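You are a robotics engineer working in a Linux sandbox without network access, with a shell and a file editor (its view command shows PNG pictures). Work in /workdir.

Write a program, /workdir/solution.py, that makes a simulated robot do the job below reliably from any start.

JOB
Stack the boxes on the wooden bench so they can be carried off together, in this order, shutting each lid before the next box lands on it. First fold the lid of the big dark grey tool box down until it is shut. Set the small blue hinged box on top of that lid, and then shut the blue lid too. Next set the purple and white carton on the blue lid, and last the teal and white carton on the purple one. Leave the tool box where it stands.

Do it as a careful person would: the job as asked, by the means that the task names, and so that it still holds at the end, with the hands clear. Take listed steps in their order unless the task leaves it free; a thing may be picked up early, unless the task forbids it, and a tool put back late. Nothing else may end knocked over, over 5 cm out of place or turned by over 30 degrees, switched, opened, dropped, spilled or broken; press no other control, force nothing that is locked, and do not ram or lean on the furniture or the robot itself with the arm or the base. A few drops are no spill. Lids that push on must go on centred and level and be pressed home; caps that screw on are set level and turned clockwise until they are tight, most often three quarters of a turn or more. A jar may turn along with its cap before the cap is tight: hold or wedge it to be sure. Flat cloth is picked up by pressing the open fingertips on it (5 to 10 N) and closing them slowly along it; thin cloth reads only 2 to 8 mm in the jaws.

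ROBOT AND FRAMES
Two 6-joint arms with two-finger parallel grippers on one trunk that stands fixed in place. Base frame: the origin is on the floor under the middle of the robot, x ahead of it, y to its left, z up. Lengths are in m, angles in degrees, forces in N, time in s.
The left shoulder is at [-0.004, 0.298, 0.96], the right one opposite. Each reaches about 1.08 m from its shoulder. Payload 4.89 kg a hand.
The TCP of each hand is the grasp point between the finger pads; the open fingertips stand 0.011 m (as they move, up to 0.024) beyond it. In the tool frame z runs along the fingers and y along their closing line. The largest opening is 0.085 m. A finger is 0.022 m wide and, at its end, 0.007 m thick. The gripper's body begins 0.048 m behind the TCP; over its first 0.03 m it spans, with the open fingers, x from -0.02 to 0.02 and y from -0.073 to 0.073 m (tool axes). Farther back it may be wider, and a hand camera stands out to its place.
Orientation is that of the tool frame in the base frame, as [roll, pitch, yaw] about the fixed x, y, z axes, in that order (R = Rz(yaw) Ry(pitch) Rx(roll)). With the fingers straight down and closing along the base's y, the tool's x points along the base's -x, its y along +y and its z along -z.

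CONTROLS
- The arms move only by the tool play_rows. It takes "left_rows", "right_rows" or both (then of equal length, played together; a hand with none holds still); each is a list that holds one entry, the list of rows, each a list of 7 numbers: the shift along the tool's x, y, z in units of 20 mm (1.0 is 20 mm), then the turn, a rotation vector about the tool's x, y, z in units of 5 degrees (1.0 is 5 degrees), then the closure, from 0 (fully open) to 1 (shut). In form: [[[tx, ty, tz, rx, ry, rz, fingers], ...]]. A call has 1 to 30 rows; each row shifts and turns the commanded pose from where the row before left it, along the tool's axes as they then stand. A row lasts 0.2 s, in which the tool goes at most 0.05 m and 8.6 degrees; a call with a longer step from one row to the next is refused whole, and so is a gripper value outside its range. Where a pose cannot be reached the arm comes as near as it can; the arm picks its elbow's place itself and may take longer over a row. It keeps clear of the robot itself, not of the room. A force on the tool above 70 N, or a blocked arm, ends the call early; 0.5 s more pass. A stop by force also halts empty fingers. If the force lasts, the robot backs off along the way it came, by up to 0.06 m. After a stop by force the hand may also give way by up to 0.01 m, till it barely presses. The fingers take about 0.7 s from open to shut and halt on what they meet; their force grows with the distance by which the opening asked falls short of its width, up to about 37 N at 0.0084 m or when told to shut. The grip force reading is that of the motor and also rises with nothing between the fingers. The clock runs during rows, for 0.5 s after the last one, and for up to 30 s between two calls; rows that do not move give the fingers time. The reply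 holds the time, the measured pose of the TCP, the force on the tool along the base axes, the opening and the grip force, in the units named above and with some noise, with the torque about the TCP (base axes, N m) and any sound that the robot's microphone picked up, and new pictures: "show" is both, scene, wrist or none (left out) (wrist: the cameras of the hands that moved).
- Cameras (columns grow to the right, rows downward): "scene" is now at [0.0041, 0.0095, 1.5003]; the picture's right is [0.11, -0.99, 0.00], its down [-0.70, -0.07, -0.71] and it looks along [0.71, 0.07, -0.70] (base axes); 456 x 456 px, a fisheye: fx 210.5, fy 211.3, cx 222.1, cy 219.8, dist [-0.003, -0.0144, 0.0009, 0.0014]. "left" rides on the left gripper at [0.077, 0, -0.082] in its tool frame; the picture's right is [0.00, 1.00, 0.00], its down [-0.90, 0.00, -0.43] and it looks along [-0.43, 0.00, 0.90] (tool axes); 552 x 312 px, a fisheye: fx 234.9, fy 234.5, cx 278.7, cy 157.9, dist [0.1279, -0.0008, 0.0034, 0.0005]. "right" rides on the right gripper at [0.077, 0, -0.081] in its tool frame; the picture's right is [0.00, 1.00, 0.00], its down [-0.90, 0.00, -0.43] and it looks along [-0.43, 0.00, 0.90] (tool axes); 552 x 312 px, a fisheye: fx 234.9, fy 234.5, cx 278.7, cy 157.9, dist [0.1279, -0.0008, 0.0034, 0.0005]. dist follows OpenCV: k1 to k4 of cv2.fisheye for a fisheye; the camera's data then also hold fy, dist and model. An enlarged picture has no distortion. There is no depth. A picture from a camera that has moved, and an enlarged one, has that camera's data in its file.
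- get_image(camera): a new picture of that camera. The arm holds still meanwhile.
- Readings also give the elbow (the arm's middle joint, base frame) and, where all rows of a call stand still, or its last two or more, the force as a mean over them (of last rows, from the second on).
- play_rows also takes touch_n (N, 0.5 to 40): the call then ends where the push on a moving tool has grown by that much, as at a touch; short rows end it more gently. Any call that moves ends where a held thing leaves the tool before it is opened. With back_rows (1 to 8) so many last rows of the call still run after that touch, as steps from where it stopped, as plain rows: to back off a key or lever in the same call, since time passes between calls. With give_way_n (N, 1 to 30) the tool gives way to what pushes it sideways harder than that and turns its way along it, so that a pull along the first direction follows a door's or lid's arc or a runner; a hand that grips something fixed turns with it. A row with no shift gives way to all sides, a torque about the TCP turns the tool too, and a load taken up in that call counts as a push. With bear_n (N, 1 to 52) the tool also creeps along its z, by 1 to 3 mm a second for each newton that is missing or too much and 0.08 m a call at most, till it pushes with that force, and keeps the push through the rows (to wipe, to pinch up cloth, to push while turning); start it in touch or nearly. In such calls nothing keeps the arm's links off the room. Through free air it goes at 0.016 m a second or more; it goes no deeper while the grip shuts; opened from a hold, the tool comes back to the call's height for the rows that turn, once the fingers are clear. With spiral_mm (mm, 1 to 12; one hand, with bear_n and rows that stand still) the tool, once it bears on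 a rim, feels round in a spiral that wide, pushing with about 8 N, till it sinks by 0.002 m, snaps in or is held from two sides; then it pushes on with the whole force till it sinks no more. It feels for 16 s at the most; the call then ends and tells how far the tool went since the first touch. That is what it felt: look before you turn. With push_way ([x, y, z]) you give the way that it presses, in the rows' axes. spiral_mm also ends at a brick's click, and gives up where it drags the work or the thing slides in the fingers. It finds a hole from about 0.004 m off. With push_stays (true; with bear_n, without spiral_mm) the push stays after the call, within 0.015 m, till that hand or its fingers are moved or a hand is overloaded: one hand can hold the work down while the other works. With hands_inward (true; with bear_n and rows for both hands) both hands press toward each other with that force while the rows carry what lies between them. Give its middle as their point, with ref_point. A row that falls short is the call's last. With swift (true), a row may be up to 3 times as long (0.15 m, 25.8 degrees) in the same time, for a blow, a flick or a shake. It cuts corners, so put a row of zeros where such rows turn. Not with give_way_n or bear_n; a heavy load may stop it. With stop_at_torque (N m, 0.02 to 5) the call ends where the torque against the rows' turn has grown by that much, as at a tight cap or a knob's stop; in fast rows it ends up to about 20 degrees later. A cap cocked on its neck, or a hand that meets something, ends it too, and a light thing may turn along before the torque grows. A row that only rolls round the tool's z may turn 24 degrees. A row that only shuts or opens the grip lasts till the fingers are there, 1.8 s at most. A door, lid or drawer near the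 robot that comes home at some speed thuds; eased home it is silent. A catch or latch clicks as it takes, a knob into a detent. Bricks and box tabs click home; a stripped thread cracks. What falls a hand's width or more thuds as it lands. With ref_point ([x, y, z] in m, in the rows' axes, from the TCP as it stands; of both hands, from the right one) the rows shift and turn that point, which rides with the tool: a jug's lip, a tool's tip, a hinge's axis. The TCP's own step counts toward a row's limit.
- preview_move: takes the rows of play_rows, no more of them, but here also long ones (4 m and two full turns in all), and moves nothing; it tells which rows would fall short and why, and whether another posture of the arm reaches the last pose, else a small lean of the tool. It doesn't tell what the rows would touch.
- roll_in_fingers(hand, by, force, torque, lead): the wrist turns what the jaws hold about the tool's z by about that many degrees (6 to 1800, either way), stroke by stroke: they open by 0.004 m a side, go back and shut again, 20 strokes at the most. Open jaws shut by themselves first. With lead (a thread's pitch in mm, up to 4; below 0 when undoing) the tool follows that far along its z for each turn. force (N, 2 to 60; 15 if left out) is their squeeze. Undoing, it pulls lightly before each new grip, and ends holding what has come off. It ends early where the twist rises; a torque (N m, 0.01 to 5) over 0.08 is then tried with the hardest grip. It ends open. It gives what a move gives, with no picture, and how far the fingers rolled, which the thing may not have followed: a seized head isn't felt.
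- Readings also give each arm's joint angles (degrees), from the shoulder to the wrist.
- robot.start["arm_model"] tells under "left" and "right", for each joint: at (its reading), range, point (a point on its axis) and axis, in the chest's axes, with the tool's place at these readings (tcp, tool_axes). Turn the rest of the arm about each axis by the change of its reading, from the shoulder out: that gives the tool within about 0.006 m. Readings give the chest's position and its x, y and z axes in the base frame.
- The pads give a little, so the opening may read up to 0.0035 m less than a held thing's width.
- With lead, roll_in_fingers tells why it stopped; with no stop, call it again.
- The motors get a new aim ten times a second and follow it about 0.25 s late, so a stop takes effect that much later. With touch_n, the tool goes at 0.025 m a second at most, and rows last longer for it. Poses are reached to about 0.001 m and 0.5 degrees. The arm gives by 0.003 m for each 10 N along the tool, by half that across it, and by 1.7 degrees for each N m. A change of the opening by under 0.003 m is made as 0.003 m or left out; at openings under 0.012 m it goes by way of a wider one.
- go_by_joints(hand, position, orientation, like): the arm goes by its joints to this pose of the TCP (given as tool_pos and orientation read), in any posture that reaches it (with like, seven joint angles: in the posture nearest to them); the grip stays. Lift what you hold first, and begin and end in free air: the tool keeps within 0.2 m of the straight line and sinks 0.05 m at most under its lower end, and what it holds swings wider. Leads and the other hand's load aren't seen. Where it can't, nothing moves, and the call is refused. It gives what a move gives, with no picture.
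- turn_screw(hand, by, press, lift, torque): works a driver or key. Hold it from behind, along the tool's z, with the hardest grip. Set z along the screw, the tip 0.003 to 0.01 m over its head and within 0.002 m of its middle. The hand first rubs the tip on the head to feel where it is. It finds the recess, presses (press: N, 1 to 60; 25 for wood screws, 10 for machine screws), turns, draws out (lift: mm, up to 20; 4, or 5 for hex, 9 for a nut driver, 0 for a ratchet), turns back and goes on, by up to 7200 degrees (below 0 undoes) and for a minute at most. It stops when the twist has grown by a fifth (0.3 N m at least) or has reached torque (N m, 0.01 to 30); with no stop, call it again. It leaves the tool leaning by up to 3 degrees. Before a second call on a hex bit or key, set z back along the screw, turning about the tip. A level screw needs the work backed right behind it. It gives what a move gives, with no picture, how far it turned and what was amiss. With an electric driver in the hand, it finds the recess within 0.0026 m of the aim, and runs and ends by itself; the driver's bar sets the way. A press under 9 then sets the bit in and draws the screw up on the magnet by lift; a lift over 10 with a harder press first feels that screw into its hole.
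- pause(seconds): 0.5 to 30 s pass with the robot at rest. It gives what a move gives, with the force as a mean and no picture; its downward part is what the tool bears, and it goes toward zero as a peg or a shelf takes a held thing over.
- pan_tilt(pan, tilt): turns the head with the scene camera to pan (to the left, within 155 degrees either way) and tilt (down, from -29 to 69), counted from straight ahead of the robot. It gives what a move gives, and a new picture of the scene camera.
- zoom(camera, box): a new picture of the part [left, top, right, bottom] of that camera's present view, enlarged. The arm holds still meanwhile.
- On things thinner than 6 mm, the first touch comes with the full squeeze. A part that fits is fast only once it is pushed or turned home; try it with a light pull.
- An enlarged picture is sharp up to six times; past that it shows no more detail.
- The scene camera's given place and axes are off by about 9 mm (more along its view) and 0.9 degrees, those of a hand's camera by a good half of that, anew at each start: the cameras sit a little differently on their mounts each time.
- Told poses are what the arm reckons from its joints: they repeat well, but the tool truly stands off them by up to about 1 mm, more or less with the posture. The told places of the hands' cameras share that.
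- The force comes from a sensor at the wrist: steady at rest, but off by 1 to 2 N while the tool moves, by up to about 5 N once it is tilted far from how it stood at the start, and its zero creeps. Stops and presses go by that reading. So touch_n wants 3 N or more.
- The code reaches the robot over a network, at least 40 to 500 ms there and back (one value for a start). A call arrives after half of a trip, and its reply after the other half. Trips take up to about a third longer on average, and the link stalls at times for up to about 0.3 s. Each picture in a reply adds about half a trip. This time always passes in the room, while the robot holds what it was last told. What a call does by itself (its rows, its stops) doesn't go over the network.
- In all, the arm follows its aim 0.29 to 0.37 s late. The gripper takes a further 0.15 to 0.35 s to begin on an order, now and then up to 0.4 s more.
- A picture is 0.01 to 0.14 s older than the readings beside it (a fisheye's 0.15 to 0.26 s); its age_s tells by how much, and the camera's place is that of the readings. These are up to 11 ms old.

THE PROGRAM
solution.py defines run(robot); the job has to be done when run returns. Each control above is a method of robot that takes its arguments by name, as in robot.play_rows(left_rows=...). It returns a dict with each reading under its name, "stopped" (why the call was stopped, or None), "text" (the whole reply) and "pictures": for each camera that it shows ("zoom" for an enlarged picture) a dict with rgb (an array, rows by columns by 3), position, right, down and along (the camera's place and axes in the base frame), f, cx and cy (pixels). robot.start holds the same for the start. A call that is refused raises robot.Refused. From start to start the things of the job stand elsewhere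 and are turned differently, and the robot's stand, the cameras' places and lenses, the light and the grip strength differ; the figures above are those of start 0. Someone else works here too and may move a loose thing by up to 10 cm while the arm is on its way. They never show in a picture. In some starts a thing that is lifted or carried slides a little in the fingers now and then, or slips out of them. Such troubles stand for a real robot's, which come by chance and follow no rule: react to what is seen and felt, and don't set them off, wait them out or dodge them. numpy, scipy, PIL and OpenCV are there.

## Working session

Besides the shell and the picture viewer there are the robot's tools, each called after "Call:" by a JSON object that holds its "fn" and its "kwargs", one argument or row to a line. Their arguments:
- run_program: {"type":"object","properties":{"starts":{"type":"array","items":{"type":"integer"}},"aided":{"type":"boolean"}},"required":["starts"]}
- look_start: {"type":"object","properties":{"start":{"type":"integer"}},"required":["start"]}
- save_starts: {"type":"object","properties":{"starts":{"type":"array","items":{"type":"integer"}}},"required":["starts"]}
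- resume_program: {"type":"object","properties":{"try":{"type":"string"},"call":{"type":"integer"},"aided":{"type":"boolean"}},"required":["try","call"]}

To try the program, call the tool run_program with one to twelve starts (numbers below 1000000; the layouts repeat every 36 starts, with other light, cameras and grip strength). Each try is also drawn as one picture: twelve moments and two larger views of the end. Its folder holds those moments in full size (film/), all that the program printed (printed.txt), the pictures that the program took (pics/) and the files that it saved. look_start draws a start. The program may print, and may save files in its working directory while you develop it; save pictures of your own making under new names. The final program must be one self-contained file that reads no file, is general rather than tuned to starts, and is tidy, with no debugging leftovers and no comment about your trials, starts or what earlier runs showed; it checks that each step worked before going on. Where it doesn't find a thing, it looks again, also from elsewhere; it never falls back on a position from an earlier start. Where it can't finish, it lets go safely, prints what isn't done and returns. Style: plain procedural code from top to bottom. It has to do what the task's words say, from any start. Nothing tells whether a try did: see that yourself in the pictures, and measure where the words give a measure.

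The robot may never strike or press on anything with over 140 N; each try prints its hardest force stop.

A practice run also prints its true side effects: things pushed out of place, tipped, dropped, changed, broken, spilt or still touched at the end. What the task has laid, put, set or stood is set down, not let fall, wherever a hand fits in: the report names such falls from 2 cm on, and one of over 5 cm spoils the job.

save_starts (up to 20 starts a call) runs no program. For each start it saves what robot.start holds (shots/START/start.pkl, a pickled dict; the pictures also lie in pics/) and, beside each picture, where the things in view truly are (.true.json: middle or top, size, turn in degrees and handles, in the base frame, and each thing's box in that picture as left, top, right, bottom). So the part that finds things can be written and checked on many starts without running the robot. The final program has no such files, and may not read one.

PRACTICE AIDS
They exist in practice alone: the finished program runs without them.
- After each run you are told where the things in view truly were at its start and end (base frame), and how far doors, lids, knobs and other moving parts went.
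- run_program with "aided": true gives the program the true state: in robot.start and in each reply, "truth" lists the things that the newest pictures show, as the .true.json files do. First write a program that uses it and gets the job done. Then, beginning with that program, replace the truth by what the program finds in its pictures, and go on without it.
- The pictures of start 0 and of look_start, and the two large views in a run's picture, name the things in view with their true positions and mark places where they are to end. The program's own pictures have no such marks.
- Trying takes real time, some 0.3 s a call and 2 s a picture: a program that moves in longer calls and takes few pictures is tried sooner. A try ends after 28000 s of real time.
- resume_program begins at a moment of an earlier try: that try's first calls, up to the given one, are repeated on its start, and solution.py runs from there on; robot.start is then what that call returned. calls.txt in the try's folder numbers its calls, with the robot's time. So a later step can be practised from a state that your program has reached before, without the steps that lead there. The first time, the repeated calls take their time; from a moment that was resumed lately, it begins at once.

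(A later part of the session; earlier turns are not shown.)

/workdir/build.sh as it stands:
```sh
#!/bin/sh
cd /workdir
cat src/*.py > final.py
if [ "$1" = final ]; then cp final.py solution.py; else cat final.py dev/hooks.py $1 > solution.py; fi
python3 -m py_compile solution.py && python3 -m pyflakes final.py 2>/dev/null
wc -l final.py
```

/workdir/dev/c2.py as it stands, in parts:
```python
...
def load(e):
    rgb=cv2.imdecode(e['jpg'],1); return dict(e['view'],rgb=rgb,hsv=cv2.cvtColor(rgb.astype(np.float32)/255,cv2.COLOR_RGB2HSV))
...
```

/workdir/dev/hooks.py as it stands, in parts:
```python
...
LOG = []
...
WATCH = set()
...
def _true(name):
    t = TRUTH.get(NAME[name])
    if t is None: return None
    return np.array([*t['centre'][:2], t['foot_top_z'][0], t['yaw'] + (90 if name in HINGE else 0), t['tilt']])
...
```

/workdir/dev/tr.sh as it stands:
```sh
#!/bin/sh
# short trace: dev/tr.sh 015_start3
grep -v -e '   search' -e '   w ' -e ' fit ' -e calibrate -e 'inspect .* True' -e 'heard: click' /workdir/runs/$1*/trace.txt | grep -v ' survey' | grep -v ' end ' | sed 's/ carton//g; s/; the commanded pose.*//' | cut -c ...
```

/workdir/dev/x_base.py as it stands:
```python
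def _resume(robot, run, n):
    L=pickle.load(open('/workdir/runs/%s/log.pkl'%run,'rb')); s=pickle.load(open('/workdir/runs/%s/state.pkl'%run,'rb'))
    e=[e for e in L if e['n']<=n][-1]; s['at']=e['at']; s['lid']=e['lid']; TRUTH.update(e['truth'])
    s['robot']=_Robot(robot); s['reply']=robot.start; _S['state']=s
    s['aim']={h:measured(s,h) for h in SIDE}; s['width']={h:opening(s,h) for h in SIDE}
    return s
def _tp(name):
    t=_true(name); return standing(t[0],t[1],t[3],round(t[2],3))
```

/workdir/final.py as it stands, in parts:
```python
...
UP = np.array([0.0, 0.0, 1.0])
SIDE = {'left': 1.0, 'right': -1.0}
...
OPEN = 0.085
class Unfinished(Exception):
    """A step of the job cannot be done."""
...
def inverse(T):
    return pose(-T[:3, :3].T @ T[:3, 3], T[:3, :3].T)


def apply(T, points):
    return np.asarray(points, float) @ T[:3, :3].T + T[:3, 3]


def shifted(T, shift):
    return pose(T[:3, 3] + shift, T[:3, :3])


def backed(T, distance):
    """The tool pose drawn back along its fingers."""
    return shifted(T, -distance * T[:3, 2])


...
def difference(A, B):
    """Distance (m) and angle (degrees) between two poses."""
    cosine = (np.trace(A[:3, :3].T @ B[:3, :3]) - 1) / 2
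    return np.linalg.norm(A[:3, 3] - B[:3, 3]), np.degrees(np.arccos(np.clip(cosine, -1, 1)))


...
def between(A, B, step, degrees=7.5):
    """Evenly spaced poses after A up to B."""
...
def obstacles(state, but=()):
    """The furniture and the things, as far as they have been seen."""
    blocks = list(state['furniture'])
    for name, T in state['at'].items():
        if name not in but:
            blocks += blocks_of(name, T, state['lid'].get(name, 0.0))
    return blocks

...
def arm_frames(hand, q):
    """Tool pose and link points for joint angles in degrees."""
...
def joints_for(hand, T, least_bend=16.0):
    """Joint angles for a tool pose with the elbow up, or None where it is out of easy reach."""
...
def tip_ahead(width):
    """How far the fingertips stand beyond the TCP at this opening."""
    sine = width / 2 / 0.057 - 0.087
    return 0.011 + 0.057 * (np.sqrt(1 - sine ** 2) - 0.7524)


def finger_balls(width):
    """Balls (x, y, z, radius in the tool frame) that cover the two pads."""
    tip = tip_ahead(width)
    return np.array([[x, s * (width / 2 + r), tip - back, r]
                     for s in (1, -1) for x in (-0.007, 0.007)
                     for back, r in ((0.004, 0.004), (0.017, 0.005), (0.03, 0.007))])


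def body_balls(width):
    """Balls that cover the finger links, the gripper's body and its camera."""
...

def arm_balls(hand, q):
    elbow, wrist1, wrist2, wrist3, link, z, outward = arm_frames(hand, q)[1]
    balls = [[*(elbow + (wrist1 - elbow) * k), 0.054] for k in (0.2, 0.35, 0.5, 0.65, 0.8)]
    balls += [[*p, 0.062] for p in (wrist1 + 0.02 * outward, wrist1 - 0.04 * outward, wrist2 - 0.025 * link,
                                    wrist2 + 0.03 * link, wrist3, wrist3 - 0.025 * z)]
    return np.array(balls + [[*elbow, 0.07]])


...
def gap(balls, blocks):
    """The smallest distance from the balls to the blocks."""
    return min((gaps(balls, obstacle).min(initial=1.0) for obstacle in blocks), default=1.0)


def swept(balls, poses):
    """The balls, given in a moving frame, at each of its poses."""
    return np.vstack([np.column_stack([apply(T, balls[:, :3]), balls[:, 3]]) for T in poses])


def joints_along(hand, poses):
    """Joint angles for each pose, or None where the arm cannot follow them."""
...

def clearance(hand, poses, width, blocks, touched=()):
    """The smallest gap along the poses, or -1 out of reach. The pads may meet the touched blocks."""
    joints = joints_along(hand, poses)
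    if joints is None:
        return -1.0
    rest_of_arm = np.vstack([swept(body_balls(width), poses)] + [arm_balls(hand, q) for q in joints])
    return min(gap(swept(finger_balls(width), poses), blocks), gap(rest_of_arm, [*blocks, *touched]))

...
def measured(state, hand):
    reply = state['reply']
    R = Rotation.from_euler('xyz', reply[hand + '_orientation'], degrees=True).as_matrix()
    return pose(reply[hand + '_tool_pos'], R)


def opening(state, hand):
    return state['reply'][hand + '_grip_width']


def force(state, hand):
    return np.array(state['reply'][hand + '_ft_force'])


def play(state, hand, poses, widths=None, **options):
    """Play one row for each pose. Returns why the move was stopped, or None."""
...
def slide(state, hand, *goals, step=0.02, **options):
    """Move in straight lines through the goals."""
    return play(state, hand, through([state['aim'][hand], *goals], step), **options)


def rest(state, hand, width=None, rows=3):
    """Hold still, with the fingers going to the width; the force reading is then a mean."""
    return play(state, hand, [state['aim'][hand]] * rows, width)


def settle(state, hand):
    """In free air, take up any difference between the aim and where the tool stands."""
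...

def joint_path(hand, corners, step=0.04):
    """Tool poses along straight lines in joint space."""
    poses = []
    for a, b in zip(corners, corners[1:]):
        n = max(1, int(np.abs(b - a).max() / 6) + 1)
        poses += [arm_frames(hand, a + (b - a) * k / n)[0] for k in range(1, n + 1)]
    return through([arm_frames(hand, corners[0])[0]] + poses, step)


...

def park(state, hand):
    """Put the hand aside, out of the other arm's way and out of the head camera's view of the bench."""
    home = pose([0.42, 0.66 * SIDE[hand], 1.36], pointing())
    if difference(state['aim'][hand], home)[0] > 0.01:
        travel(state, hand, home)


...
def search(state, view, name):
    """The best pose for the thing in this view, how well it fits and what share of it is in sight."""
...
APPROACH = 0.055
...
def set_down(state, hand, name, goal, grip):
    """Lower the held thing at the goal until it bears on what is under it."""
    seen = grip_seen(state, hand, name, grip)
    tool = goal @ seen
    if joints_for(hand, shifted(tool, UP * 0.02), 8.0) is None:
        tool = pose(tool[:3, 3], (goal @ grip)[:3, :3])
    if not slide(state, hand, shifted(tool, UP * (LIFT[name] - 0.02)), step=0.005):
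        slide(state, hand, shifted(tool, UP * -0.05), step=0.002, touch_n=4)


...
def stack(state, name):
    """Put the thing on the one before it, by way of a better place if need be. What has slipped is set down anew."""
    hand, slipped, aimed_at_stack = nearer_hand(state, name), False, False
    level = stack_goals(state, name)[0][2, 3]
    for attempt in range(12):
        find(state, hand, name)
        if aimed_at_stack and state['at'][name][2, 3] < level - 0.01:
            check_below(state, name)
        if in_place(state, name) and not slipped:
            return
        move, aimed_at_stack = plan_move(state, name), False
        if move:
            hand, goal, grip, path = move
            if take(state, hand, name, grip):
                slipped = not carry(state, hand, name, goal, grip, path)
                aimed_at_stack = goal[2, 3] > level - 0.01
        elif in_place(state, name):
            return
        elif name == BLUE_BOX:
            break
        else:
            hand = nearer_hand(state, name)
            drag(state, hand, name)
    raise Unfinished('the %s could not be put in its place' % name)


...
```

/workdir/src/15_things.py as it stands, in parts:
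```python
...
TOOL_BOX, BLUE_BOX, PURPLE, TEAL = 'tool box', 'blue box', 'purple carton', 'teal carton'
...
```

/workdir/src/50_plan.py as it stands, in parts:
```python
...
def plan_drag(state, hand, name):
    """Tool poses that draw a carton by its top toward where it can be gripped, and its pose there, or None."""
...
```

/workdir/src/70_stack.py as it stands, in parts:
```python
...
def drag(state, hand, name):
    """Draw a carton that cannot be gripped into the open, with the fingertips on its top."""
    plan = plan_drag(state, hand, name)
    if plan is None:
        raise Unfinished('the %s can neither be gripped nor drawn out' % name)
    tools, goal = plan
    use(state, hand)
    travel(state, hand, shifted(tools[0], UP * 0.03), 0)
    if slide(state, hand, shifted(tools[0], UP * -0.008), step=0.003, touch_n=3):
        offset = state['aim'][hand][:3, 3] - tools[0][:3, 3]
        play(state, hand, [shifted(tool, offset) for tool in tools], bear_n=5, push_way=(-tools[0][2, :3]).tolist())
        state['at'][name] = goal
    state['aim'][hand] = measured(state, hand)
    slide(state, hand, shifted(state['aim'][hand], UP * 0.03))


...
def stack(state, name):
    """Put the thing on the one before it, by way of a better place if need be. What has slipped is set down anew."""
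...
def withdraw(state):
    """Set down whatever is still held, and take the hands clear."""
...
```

```bash
cd /workdir && python3 - <<'E'
p='/workdir/src/20_arm.py'; s=open(p).read()
old=s[s.index('def clearance('):]
new='''def arm_gap(hand, joints, width, blocks, touched=()):
    """The smallest gap to the blocks at these joint angles. The pads may meet the touched blocks."""
    poses, links = zip(*(arm_frames(hand, q) for q in joints))
    rest_of_arm = np.vstack([swept(body_balls(width), poses)] + [arm_balls(*points) for points in links])
    return min(gap(swept(finger_balls(width), poses), blocks), gap(rest_of_arm, [*blocks, *touched]))


def clearance(hand, poses, width, blocks, touched=()):
    """The smallest gap along the tool poses, or -1 out of reach."""
    joints = joints_along(hand, poses)
    return arm_gap(hand, joints, width, blocks, touched) if joints else -1.0
'''
s=s.replace(old,new)
s=s.replace('''def arm_balls(hand, q):
    elbow, wrist1, wrist2, wrist3, link, z, outward = arm_frames(hand, q)[1]
''','''def arm_balls(elbow, wrist1, wrist2, wrist3, link, z, outward):
    """Balls that cover the forearm and the wrist."""
''')
open(p,'w').write(s)
p='/workdir/src/30_move.py'; s=open(p).read()
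old=s[s.index('def joint_path('):s.index('def park(')]
new='''def joint_path(hand, corners):
    """Joint angles along straight lines through the corners, a short step of the tool apart."""
    joints = [corners[0]]
    for a, b in zip(corners, corners[1:]):
        distance = difference(arm_frames(hand, a)[0], arm_frames(hand, b)[0])[0]
        joints += list(np.linspace(a, b, int(max(np.abs(b - a).max() / 5, distance / 0.035)) + 2)[1:])
    return joints


def find_path(hand, a, b, width, blocks):
    """Joint angles that take the empty hand clear of the blocks from a to b, or None."""
    wanted = min(0.035, arm_gap(hand, [a, b], width, blocks) - 0.002)
    chance = np.random.default_rng(0)
    for attempt in range(300):
        draw = min(1.0, 0.2 + attempt / 40)
        shares = [chance.random()] if attempt % 2 else [0.25 * chance.random(), 1 - 0.25 * chance.random()]
        vias = [arm_frames(hand, a + (b - a) * share + draw * chance.normal([0, -22, 12, -5, 0, 0], [10, 12, 15, 15, 8, 0]))[0]
                for share in shares if attempt]
        corners = [a, *(joints_for(hand, T) for T in vias), b]
        if all(q is not None for q in corners):
            joints = joint_path(hand, corners)
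            if arm_gap(hand, joints, width, blocks) >= wanted:
                return joints
    return None


def travel(state, hand, goal, width=OPEN):
    """Take the empty hand to the goal, round all that is known to stand in the room, and slowly near it."""
    widest, blocks, rows = max(width, opening(state, hand)), obstacles(state), [state['aim'][hand]]
    start, end = np.delete(state['reply'][hand + '_joint angles'], 2), joints_for(hand, goal)
    path = None if end is None else find_path(hand, start, end, widest, blocks)
    if path is None:
        raise Unfinished('the %s hand finds no clear way' % hand)
    for a, b in zip(path, path[1:]):
        step = np.clip(0.7 * arm_gap(hand, [a, b], widest, blocks), 0.01, 0.045)
        rows += between(rows[-1], arm_frames(hand, b)[0], step, min(8.2, 300 * step))
    stopped = play(state, hand, rows[1:], width)
    if stopped:
        raise Unfinished('the %s hand was stopped on its way (%s)' % (hand, stopped))
    settle(state, hand)


'''
s=s.replace(old,new); open(p,'w').write(s)
p='/workdir/src/70_stack.py'; s=open(p).read()
s=s.replace("    if joints_for(hand, shifted(tool, UP * 0.02), 8.0) is None:\n","    if any(joints_for(hand, T, 8.0) is None for T in (shifted(tool, UP * 0.02), backed(tool, APPROACH))):\n")
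s=s.replace("for attempt in range(12):","for attempt in range(20):")
open(p,'w').write(s)
E
./build.sh; python3 - <<'E'
import sys,pickle; sys.path.insert(0,'/workdir')
from final import *
for k in (0,5,20):
  st=pickle.load(open('/workdir/shots/%d/start.pkl'%k,'rb'))
  for h in SIDE:
    q=np.delete(st[h+'_joint angles'],2); T=arm_frames(h,q)[0]; M=measured({'reply':st},h)
    print(q,difference(T,M),joints_for(h,M).round(1), np.abs(arm_frames(h,joints_for(h,M))[0]-M).max())
E
dev/tr.sh 036_start37 | tail -22; dev/tr.sh 036_start42 | grep -A3 dragplan; python3 dev/lv.py 036_start37 dev/out.png 4 400 $(grep -E 'search teal' runs/036_start37/trace.txt | awk '$1>130{print $1}' | uniq | head -12)
```

```text
1314 final.py
[27.7  0.2 55.1 55.4 90.  27.7] (np.float64(0.00023518954063911316), np.float64(0.10345606360716608)) [27.7  0.2 55.1 55.4 89.9 27.7] 4.440892098500626e-16
[22.3 -6.2 61.3 55.  90.  22.4] (np.float64(0.0002967421502820836), np.float64(0.038846865497651)) [22.3 -6.2 61.2 55.  90.  22.4] 2.220446049250313e-16
[20.9 -3.8 51.8 48.  90.  20.9] (np.float64(0.0002807080739891703), np.float64(0.0)) [20.9 -3.8 51.8 48.  90.  20.9] 1.3770704851012832e-16
[24.5 -3.8 59.  55.3 90.  24.4] (np.float64(0.000395600102291617), np.float64(0.14142134726121763)) [24.5 -3.7 58.9 55.2 90.  24.5] 1.3823648610609466e-16
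[30.2  3.5 51.8 55.4 89.9 30.2] (np.float64(0.0006777145041245744), np.float64(0.11254002232721473)) [30.1  3.5 51.8 55.3 89.9 30.2] 1.5766501873602096e-16
[ 14.4 -14.4  67.5  53.   90.   14.5] (np.float64(0.000383982229495342), np.float64(0.10000000000019954)) [ 14.4 -14.4  67.5  53.1  90.   14.5] 2.2484541113357323e-16
125   282 carried purple True (0.835 -0.100 1.154 -32) err 1.6 -1.4 0.5 yaw 0.4 tilt 0/0
138   309 plan teal None 0.1s
138   309 dragplan [1.014 0.221] -> [0.968 0.327] lean 50 2.1s
143   334 dragged teal (0.968 0.327 0.900 0) err -42.5 102.9 0.5 yaw 0.0 tilt 0/0 2.3s
152   363 plan teal None 0.1s
152   363 dragplan [1.011 0.223] -> [0.968 0.327] lean 45 1.9s
156   380 dragged teal (0.968 0.327 0.900 1) err -39.5 94.9 0.5 yaw 5.7 tilt 0/0 2.0s
169   423 inspect left teal False
180   444 plan teal None 0.1s
180   444 dragplan [1.013 0.231] -> [0.968 0.327] lean 40 1.9s
185   468 dragged teal (0.968 0.327 0.900 -5) err -7.5 34.9 0.5 yaw 6.5 tilt 0/0 2.0s
190   484 plan teal None 0.1s
190   484 dragplan [0.976 0.291] -> [0.968 0.327] lean 15 1.0s
195   502 dragged teal (0.968 0.327 0.900 -12) err -1.5 -0.1 0.5 yaw -0.8 tilt 0/0 1.1s
199   513 plan teal left goal (0.768 0.048 1.079 0) grip (-0.00 0.00) lean 10 0.2s
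206   532 take teal True w 0.0595 8.4 Fz 1.9 (0.969 0.329 0.899 -12) err -0.6 0.6 -1.8 yaw -0.1 tilt 0/0
209   538 in hand w 0.0595 8.2 Fz -0.3 nominal  err 0.0 -0.3 -0.8 yaw -0.2 tilt 0/0 | seen  err 1.9 -0.3 -2.7 yaw -0.2 tilt 1/0
213   547 carried teal True (0.766 0.049 1.079 -0) err -1.0 0.8 -0.5 yaw -0.2 tilt 0/0
216   549 plan teal right goal (0.832 -0.100 1.199 -17) grip (-0.00 0.00) lean 30 0.1s
225   573 take teal True w 0.0595 7.5 Fz 1.4 (0.769 0.049 1.078 0) err 1.9 0.5 -1.1 yaw 0.2 tilt 0/0
228   578 in hand w 0.0595 8.5 Fz -0.1 nominal  err 1.9 0.0 -0.6 yaw 0.5 tilt 0/0 | seen  err 2.0 0.0 -0.6 yaw 0.4 tilt 0/0
232   587 carried teal True (0.833 -0.100 1.199 -17) err 1.8 0.1 0.5 yaw 0.4 tilt 0/0
161   378 dragplan [0.992 0.182] -> [0.951 0.278] lean 35 1.7s
165   398 dragged teal (0.992 0.182 0.900 -27) err -33.2 83.3 0.5 yaw 1.1 tilt 0/0 1.8s
169   412 plan teal None 0.1s
169   412 dragplan [1.027 0.099] -> [0.951 0.278] lean 50 2.8s
175   448 dragged teal (0.951 0.278 0.900 -28) err -61.8 146.3 0.5 yaw 3.8 tilt 0/0 2.9s
179   461 plan teal None 0.0s
179   461 dragplan [1.015 0.131] -> [0.951 0.278] lean 55 1.8s
184   485 dragged teal (0.951 0.278 0.900 -33) err 2.2 0.3 0.5 yaw -0.4 tilt 0/0 1.9s
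189   499 plan teal left goal (0.752 0.029 1.079 0) grip (-0.00 0.00) lean 10 0.2s
195   512 take teal True w 0.0588 14.9 Fz 0.5 (0.951 0.279 0.900 -33) err 1.3 -0.3 -0.0 yaw -0.1 tilt 0/0
(1200, 1600, 3)
```

View /workdir/dev/out.png

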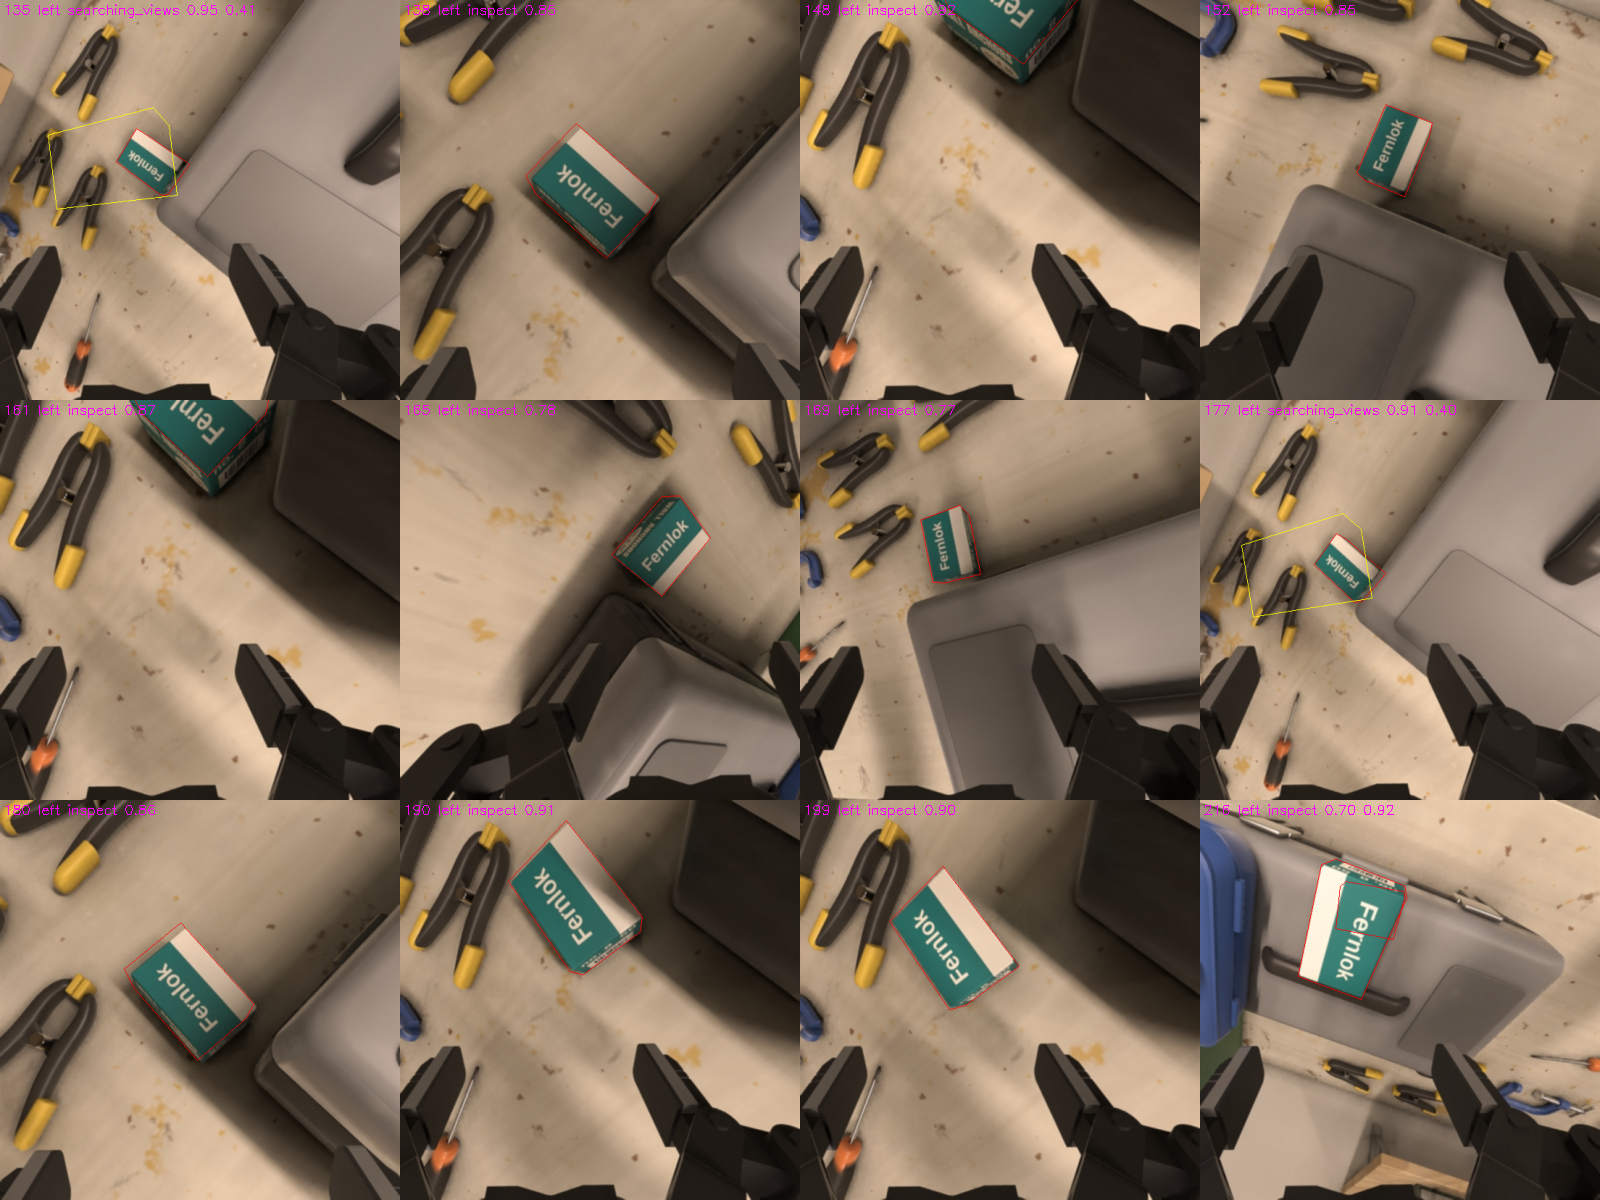

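```bash
cd /workdir && cat > dev/x_res.py <<'E'
def run(robot):
    s=_resume(robot,'036_start37',138); hand='left'; name=TEAL
    try:
        tools,goal=plan_drag(s,hand,name)
        T=s['at'][name]
        print('touch in carton frame',apply(inverse(T),tools[0][:3,3]+tools[0][:3,2]*tip_ahead(0)).round(3),'axes',(inverse(T)@tools[0])[:3,:3].round(2).tolist(),len(tools),'bend',joints_for(hand,tools[0]))
        def show(w): print(w,s['reply']['stopped'],(measured(s,hand)[:3,3]-tools[0][:3,3]).round(4),force(s,hand),s['reply']['left_ft_torque'],_true(name).round(3))
        travel(s, hand, shifted(tools[0], UP * 0.03), 0); rest(s,hand); show('free')
        slide(s, hand, shifted(tools[0], UP * -0.008), step=0.003, touch_n=3); show('touch')
        rest(s,hand); show('rest')
        offset = s['aim'][hand][:3, 3] - tools[0][:3, 3]
        play(s, hand, [shifted(tool, offset) for tool in tools], bear_n=5, push_way=(-tools[0][2, :3]).tolist()); show('drag')
        print(s['reply']['text'][:600])
    except Unfinished as e: print('Not done',e)
    finally: pickle.dump(LOG, open('log.pkl', 'wb'))
E
./build.sh "dev/x_base.py dev/x_res.py"
```

```text
1314 final.py
```

Call:
{"fn": "resume_program", "kwargs": {
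  "try": "036_start37",
  "call": 138,
  "aided": true
}}

```text
start 37: the program ran to its end; ended at 335 s after 6 calls; force stops 0; side effects: none; picture: runs/037_start37/film.png
truly, at the start (base frame, m): second tool box lid middle [1.008, 0.05, 1.117], turned to 105.0 degrees (shut 0.0, open 105.0); lunch box middle [0.733, -0.5, 0.921], turned 104.0 degrees; lunch box lid middle [0.625, -0.528, 1.01], turned to 105.0 degrees (shut 0.0, open 105.0); staple carton middle [0.714, 0.338, 0.922], turned -53.0 degrees; anchor carton middle [1.011, 0.222, 0.922], turned 0.0 degrees
truly, at the end (base frame, m): second tool box lid middle [0.831, 0.05, 1.067], turned to -0.0 degrees (shut 0.0, open 105.0); lunch box middle [0.828, -0.11, 1.101], turned -2.0 degrees; lunch box lid middle [0.828, -0.113, 1.146], turned to -0.0 degrees (shut 0.0, open 105.0); staple carton middle [0.833, -0.099, 1.176], turned -32.0 degrees; anchor carton middle [1.004, 0.251, 0.922], turned -6.0 degrees; spring clamp middle [1.102, 0.362, 0.912], turned -82.0 degrees; cross screwdriver middle [0.923, 0.58, 0.915], turned -70.0 degrees; g clamp middle [1.07, 0.6, 0.913], turned -90.0 degrees; spring clamp middle [1.232, 0.359, 0.912], turned -90.0 degrees; cord cleat drawer middle [1.198, 0.342, 1.172], slid to 0.0 (shut 0.0, open 0.16); tool box middle [0.832, 0.05, 0.961], turned -90.0 degrees; stair button drawer middle [1.198, 0.457, 1.172], slid to 0.0 (shut 0.0, open 0.16); g clamp middle [1.21, 0.6, 0.913], turned -90.0 degrees; spring clamp middle [1.232, 0.157, 0.912], turned -95.0 degrees; mirror clip drawer middle [1.198, 0.572, 1.172], slid to 0.0 (shut 0.0, open 0.16); key blank drawer middle [1.198, 0.342, 1.247], slid to -0.0 (shut 0.0, open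 0.16)
truly, parts that move: second tool box lid turns from 0 (shut) to 105 (open) degrees: 105 at the start, -0 to 105 on the way, -0 at the end; lunch box lid turns from 0 (shut) to 105 (open) degrees: 105 at the start, -0 to 105 on the way, -0 at the end; key blank drawer slides from 0 (shut) to 160 (open) mm: -0 at the start, -0 to -0 on the way, -0 at the end; cord cleat drawer slides from 0 (shut) to 160 (open) mm: 0 at the start, 0 to 0 on the way, 0 at the end; mending plate drawer slides from 0 (shut) to 160 (open) mm: -0 at the start, -0 to -0 on the way, -0 at the end; closet rod socket drawer slides from 0 (shut) to 160 (open) mm: 0 at the start, 0 to 0 on the way, 0 at the end; stair button drawer slides from 0 (shut) to 160 (open) mm: 0 at the start, 0 to 0 on the way, 0 at the end; hinge pin drawer slides from 0 (shut) to 160 (open) mm: 0 at the start, 0 to 0 on the way, 0 at the end
touch in carton frame [0.    0.    0.051] axes [[-0.22, 0.95, 0.22], [0.67, 0.3, -0.67], [-0.71, 0.0, -0.71]] 23 bend [ -7.32667733  65.76821717  26.35944295 103.37398061  46.13302076
 -73.98969123]
free None [0.0009 0.0003 0.0296] [2.1 0.1 3.4] [0.34, 0.33, -0.21] [1.011 0.222 0.9   0.    0.   ]
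touch stopped in row 12 (left hand): the force on the tool changed by as much as was asked; the commanded pose now lies on the row's line, as far along as the tool got [0.0008 0.0007 0.0003] [1.7 0.4 4.8] [0.39, 0.35, -0.22] [1.011 0.222 0.9   0.    0.   ]
rest None [0.0008 0.0005 0.0004] [ 2.2 -0.2  4.5] [0.4, 0.33, -0.23] [1.011 0.222 0.9   0.    0.   ]
drag None [-0.0746  0.1422 -0.0047] [ 2.3 -0.2  3.4] [0.37, 0.33, -0.23] [ 1.004  0.251  0.9   -6.     0.   ]
time: 335.4
left_tool_pos: [0.9278, 0.3792, 0.9636]
left_orientation: [180.0, 45.0, 108.9]
left_ft_force: [2.3, -0.2, 3.4]
left_ft_torque: [0.37, 0.33, -0.23]
left_grip_width: 0.0
left_grasp_force: 21.4
left_joint angles: [-17.9, 50.9, 0.0, 53.1, 105.0, 45.0, -88.5]
left_elbow: [0.3759, 0.5149, 1.228]
right_tool_pos: [0.4204, -0.6608, 1.3597]
right_orientation: [180.0, -0.2, 179.9]
right_ft_force: [0.0, 0.2, -0.1]
right_ft_torque: [-0.01, 0.0, -0.01]
right_grip_width: 0.0852
right_grasp_force: 0.0
right_joint angles: [-51.7, -1.9, 0.0, 58.2, 56.3, 90.2, -51.6]
right_elbow: [0.0568, -0.4048, 1.
```

```bash
cd /workdir && python3 - <<'E'
p='/workdir/src/70_stack.py'; s=open(p).read()
s=s.replace('''    travel(state, hand, shifted(tools[0], UP * 0.03), 0)
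    if slide''','''    travel(state, hand, shifted(tools[0], UP * 0.03), 0)
    rest(state, hand)
    push = max(1.0, float(force(state, hand)[2]) + 5)
    if slide''')
s=s.replace("bear_n=5, push_way","bear_n=push, push_way")
open(p,'w').write(s)
E
cat > dev/x_res.py <<'E'
def run(robot):
    s=_resume(robot,'036_start37',138); WATCH.add('drag')
    try:
        stack(s,TEAL); withdraw(s); print('done')
    except Unfinished as e: print('Not done',e)
    finally: pickle.dump(LOG, open('log.pkl', 'wb'))
E
./build.sh "dev/x_base.py dev/x_res.py"
```

```text
1316 final.py
```

Call:
{"fn": "resume_program", "kwargs": {
  "try": "036_start37",
  "call": 138,
  "aided": true
}}

```text
start 37: the program ran to its end; ended at 468 s after 64 calls; force stops 0; side effects: none; picture: runs/038_start37/film.png
truly, at the start (base frame, m): second tool box lid middle [1.008, 0.05, 1.117], turned to 105.0 degrees (shut 0.0, open 105.0); lunch box middle [0.733, -0.5, 0.921], turned 104.0 degrees; lunch box lid middle [0.625, -0.528, 1.01], turned to 105.0 degrees (shut 0.0, open 105.0); staple carton middle [0.714, 0.338, 0.922], turned -53.0 degrees; anchor carton middle [1.011, 0.222, 0.922], turned 0.0 degrees
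truly, at the end (base frame, m): second tool box lid middle [0.831, 0.05, 1.067], turned to -0.0 degrees (shut 0.0, open 105.0); lunch box middle [0.828, -0.11, 1.101], turned -2.0 degrees; lunch box lid middle [0.828, -0.113, 1.146], turned to -0.0 degrees (shut 0.0, open 105.0); staple carton middle [0.833, -0.099, 1.176], turned -32.0 degrees; anchor carton middle [0.831, -0.1, 1.221], turned -17.0 degrees
truly, parts that move: second tool box lid turns from 0 (shut) to 105 (open) degrees: 105 at the start, -0 to 105 on the way, -0 at the end; lunch box lid turns from 0 (shut) to 105 (open) degrees: 105 at the start, -0 to 105 on the way, -0 at the end; cord cleat drawer slides from 0 (shut) to 160 (open) mm: 0 at the start, 0 to 0 on the way, 0 at the end; key blank drawer slides from 0 (shut) to 160 (open) mm: -0 at the start, -0 to -0 on the way, -0 at the end; stair button drawer slides from 0 (shut) to 160 (open) mm: 0 at the start, 0 to 0 on the way, 0 at the end; closet rod socket drawer slides from 0 (shut) to 160 (open) mm: 0 at the start, 0 to 0 on the way, 0 at the end; mending plate drawer slides from 0 (shut) to 160 (open) mm: -0 at the start, -0 to -0 on the way, -0 at the end; hinge pin drawer slides from 0 (shut) to 160 (open) mm: 0 at the start, 0 to 0 on the way, 0 at the end
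done
```

```bash
cd /workdir && cut -c1-150 runs/038_start37/trace.txt | grep -v ' fit '
```

```text
  3   311    search teal carton (1.014 0.221 0.900 0) err 3.2 -0.8 0.5 yaw 0.0 tilt 0/0 q 0.86 s 1.00 0.2s
  3   311 inspect left teal carton True
  3   311 plan teal carton None 0.1s
  3   311 dragplan [1.014 0.221] -> [0.968 0.327] lean 50 2.0s
  4   311    w 30 tcp [0.9518, 0.2767, 1.2255] F [1.8, -1.3, 4.1] T [0.43, 0.52, -0.03] w 0.0 box [0.832, 0.05, 0.961] -90.0 lid -0.0
  5   321    w 30 tcp [1.0036, 0.2426, 1.0247] F [2.5, -0.7, 4.6] T [0.48, 0.55, -0.16] w 0.0 box [0.832, 0.05, 0.961] -90.0 lid -0.0
  6   328    w 3 tcp [1.0024, 0.2364, 0.9963] F [2.2, -0.7, 4.6] T [0.49, 0.52, -0.15] w 0.0 box [0.832, 0.05, 0.961] -90.0 lid -0.0
  7   329    w 3 tcp [1.0024, 0.2365, 0.9965] F [2.6, -0.5, 4.7] T [0.47, 0.55, -0.19] w 0.0 box [0.832, 0.05, 0.961] -90.0 lid -0.0
  8   330    w 13 tcp [1.0022, 0.2366, 0.9636] F [0.9, 1.1, 6.2] T [0.28, 0.43, -0.17] w 0.0 box [0.832, 0.05, 0.961] -90.0 lid -0.0
  9   334    w 17 tcp [0.9568, 0.3409, 0.9632] F [3.7, -2.9, 9.7] T [0.4, 0.48, -0.16] w 0.0 box [0.832, 0.05, 0.961] -90.0 lid -0.0
 10   338    w 2 tcp [0.9572, 0.3419, 0.9898] F [2.6, -0.8, 3.7] T [0.41, 0.48, -0.19] w 0.0 box [0.832, 0.05, 0.961] -90.0 lid -0.0
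 10   339 dragged teal carton (0.968 0.327 0.900 0) err 2.5 1.9 0.5 yaw 0.0 tilt 0/0 2.2s
 16   358    search teal carton (0.956 0.325 0.900 6) err -0.2 -0.8 0.5 yaw -0.4 tilt 0/0 q 0.92 s 1.00 0.2s
 16   358 inspect left teal carton True
 16   358 plan teal carton None 0.1s
 16   358 dragplan [0.956 0.325] -> [0.934 0.362] lean 10 0.7s
 17   358    w 30 tcp [0.9461, 0.341, 1.0072] F [0.0, -1.0, 1.6] T [0.11, 0.08, 0.04] w 0.0 box [0.832, 0.05, 0.961] -90.0 lid -0.0
 18   367    w 19 tcp [0.9516, 0.3263, 1.0006] F [0.3, -0.7, 1.1] T [0.09, 0.06, -0.01] w 0.0 box [0.832, 0.05, 0.961] -90.0 lid -0.0
 19   371    w 3 tcp [0.9517, 0.3263, 1.0003] F [0.2, -0.7, 0.8] T [0.09, 0.06, 0.01] w 0.0 box [0.832, 0.05, 0.961] -90.0 lid -0.0
 20   372    w 13 tcp [0.9513, 0.326, 0.9694] F [0.2, -1.0, 2.4] T [0.16, 0.07, 0.04] w 0.0 box [0.832, 0.05, 0.961] -90.0 lid -0.0
 21   376    w 7 tcp [0.9299, 0.3623, 0.969] F [1.6, -2.9, 6.0] T [0.09, 0.06, 0.03] w 0.0 box [0.832, 0.05, 0.961] -90.0 lid -0.0
 22   378    w 2 tcp [0.9299, 0.3627, 0.9961] F [0.1, -1.0, 0.6] T [0.12, 0.03, 0.0] w 0.0 box [0.832, 0.05, 0.961] -90.0 lid -0.0
 22   379 dragged teal carton (0.934 0.362 0.900 6) err -2.3 2.0 0.5 yaw 2.6 tilt 0/0 0.8s
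 26   384    search teal carton (0.935 0.360 0.900 3) err -0.5 -0.2 0.5 yaw -0.1 tilt 0/0 q 0.90 s 1.00 0.2s
 26   384 inspect left teal carton True
 26   384 plan teal carton left goal (0.768 0.048 1.079 0) grip (-0.00 0.00) lean 5 0.2s
 32   394 take teal carton True w 0.0595 8.0 Fz 1.2 (0.936 0.360 0.901 3) err 0.1 0.4 0.0 yaw -0.1 tilt 0/0
 35   401 in hand w 0.0595 8.2 Fz -0.5 nominal  err 0.7 0.1 0.3 yaw 0.1 tilt 0/1 | seen  err 1.1 0.1 -3.7 yaw 0.1 tilt 0/1
 39   410 carried teal carton True (0.768 0.047 1.079 0) err 0.1 0.1 -0.5 yaw 0.1 tilt 0/0
 42   412    search teal carton (0.767 0.048 1.079 0) err -0.9 0.7 -0.5 yaw 0.4 tilt 0/0 q 0.93 s 1.00 0.3s
 42   412 inspect left teal carton True
 42   412 plan teal carton right goal (0.832 -0.100 1.199 -17) grip (-0.00 0.00) lean 30 0.1s
 51   434 take teal carton True w 0.0595 8.5 Fz 1.0 (0.768 0.047 1.079 1) err 0.3 0.2 -0.2 yaw 0.8 tilt 0/0
 54   439 in hand w 0.0595 8.5 Fz -0.3 nominal  err 0.5 0.5 -0.2 yaw 0.1 tilt 0/0 | seen  err 1.4 0.2 -1.2 yaw 0.2 tilt 0/0
 58   448 carried teal carton True (0.831 -0.100 1.199 -17) err 0.0 0.3 0.5 yaw 0.0 tilt 0/0
 62   458    search teal carton (0.832 -0.098 1.199 -17) err 0.9 2.2 0.5 yaw -0.2 tilt 0/0 q 0.89 s 1.00 0.7s
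 62   458 inspect right teal carton True
```

```bash
cd /workdir && python3 - <<'E'
p='/workdir/src/30_move.py'; s=open(p).read()
old=s[s.index('def travel('):s.index('def park(')]
new='''def travel(state, hand, goal, width=OPEN):
    """Take the empty hand to the goal, round all that is known to stand in the room, and slowly near it.

    The fingers go to the width before they set out if it is narrower, else on arrival.
    """
    narrow, blocks = min(width, state['width'][hand]), obstacles(state)
    start, end = np.delete(state['reply'][hand + '_joint angles'], 2), joints_for(hand, goal)
    path = None if end is None else find_path(hand, start, end, narrow, blocks)
    if path is None:
        raise Unfinished('the %s hand finds no clear way' % hand)
    rows = [state['aim'][hand]] * (4 if narrow < state['width'][hand] else 1)
    for a, b in zip(path, path[1:]):
        step = np.clip(0.7 * arm_gap(hand, [a, b], narrow, blocks), 0.01, 0.045)
        rows += between(rows[-1], arm_frames(hand, b)[0], step, min(8.2, 300 * step))
    waits = 4 if narrow < width else 0
    stopped = play(state, hand, rows + [goal] * waits, [narrow] * len(rows) + [width] * waits)
    if stopped:
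        raise Unfinished('the %s hand was stopped on its way (%s)' % (hand, stopped))
    settle(state, hand)


'''
s=s.replace(old,new); open(p,'w').write(s)
E
./build.sh; cat > dev/q1.py <<'E'
import sys,glob,re,numpy as np,collections
rows=collections.defaultdict(list)
for d in sorted(sum((glob.glob('/workdir/runs/%s*'%p) for p in sys.argv[1:]),[])):
    for l in open(d+'/trace.txt'):
        m=re.search(r'^ *(\d+).*search (\w+) \w+ \(.*\) err (\S+) (\S+) (\S+) yaw (\S+) tilt \S+ q (\S+) s (\S+)',l)
        if m and int(m[1])>20:
            dx,dy,dz,yw,q,s=map(float,m.groups()[2:]); yw=abs((yw+90)%180-90) if m[2]!='blue' else abs(yw)
            if s>0.6: rows[m[2]].append((np.hypot(dx,dy),yw,q,s,d[14:],m[1],dz))
for n,R in rows.items():
    print(n,len(R))
    for lo,hi in ((0,.6),(.6,.7),(.7,.74),(.74,.78),(.78,.82),(.82,.86),(.86,1.01)):
        r=[x for x in R if lo<x[2]<=hi]
        if r: print('  q %.2f-%.2f n %d  bad(>6mm/5deg) %d  worst %.0f mm %.0f deg'%(lo,hi,len(r),sum(x[0]>6 or x[1]>5 for x in r),max(x[0] for x in r),max(x[1] for x in r)),[(x[4],x[5],round(x[0]),round(x[1])) for x in r if lo>=0.7 and (x[0]>8 or x[1]>6)][:5])
E
python3 dev/q1.py 026 033 034 035 036
```

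```text
1321 final.py
blue 234
  q 0.78-0.82 n 1  bad(>6mm/5deg) 1  worst 29 mm 1 deg [('035_start35', '21', 29, 1)]
  q 0.82-0.86 n 1  bad(>6mm/5deg) 0  worst 3 mm 0 deg []
  q 0.86-1.01 n 232  bad(>6mm/5deg) 8  worst 25 mm 2 deg [('035_start35', '21', 25, 1), ('036_start52', '21', 12, 2), ('036_start52', '21', 10, 2)]
purple 147
  q 0.00-0.60 n 3  bad(>6mm/5deg) 2  worst 8 mm 2 deg []
  q 0.60-0.70 n 1  bad(>6mm/5deg) 0  worst 5 mm 2 deg []
  q 0.82-0.86 n 9  bad(>6mm/5deg) 0  worst 2 mm 1 deg []
  q 0.86-1.01 n 134  bad(>6mm/5deg) 2  worst 7 mm 2 deg []
teal 212
  q 0.00-0.60 n 4  bad(>6mm/5deg) 2  worst 7 mm 2 deg []
  q 0.60-0.70 n 1  bad(>6mm/5deg) 1  worst 16 mm 1 deg []
  q 0.70-0.74 n 4  bad(>6mm/5deg) 1  worst 17 mm 1 deg [('034_start31', '101', 17, 1)]
  q 0.74-0.78 n 7  bad(>6mm/5deg) 1  worst 32 mm 6 deg [('033_start17', '207', 32, 6)]
  q 0.78-0.82 n 9  bad(>6mm/5deg) 1  worst 16 mm 3 deg [('036_start48', '86', 16, 2)]
  q 0.82-0.86 n 28  bad(>6mm/5deg) 4  worst 20 mm 4 deg [('033_start12', '130', 10, 1), ('036_start48', '77', 9, 2), ('036_start48', '96', 20, 1)]
  q 0.86-1.01 n 159  bad(>6mm/5deg) 7  worst 18 mm 1 deg [('033_start12', '76', 9, 1), ('033_start12', '104', 11, 1), ('034_start29', '85', 17, 0), ('034_start29', '95', 17, 0), ('034_start29', '118', 18, 0)]
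tool 2
  q 0.78-0.82 n 2  bad(>6mm/5deg) 0  worst 4 mm 0 deg []
```

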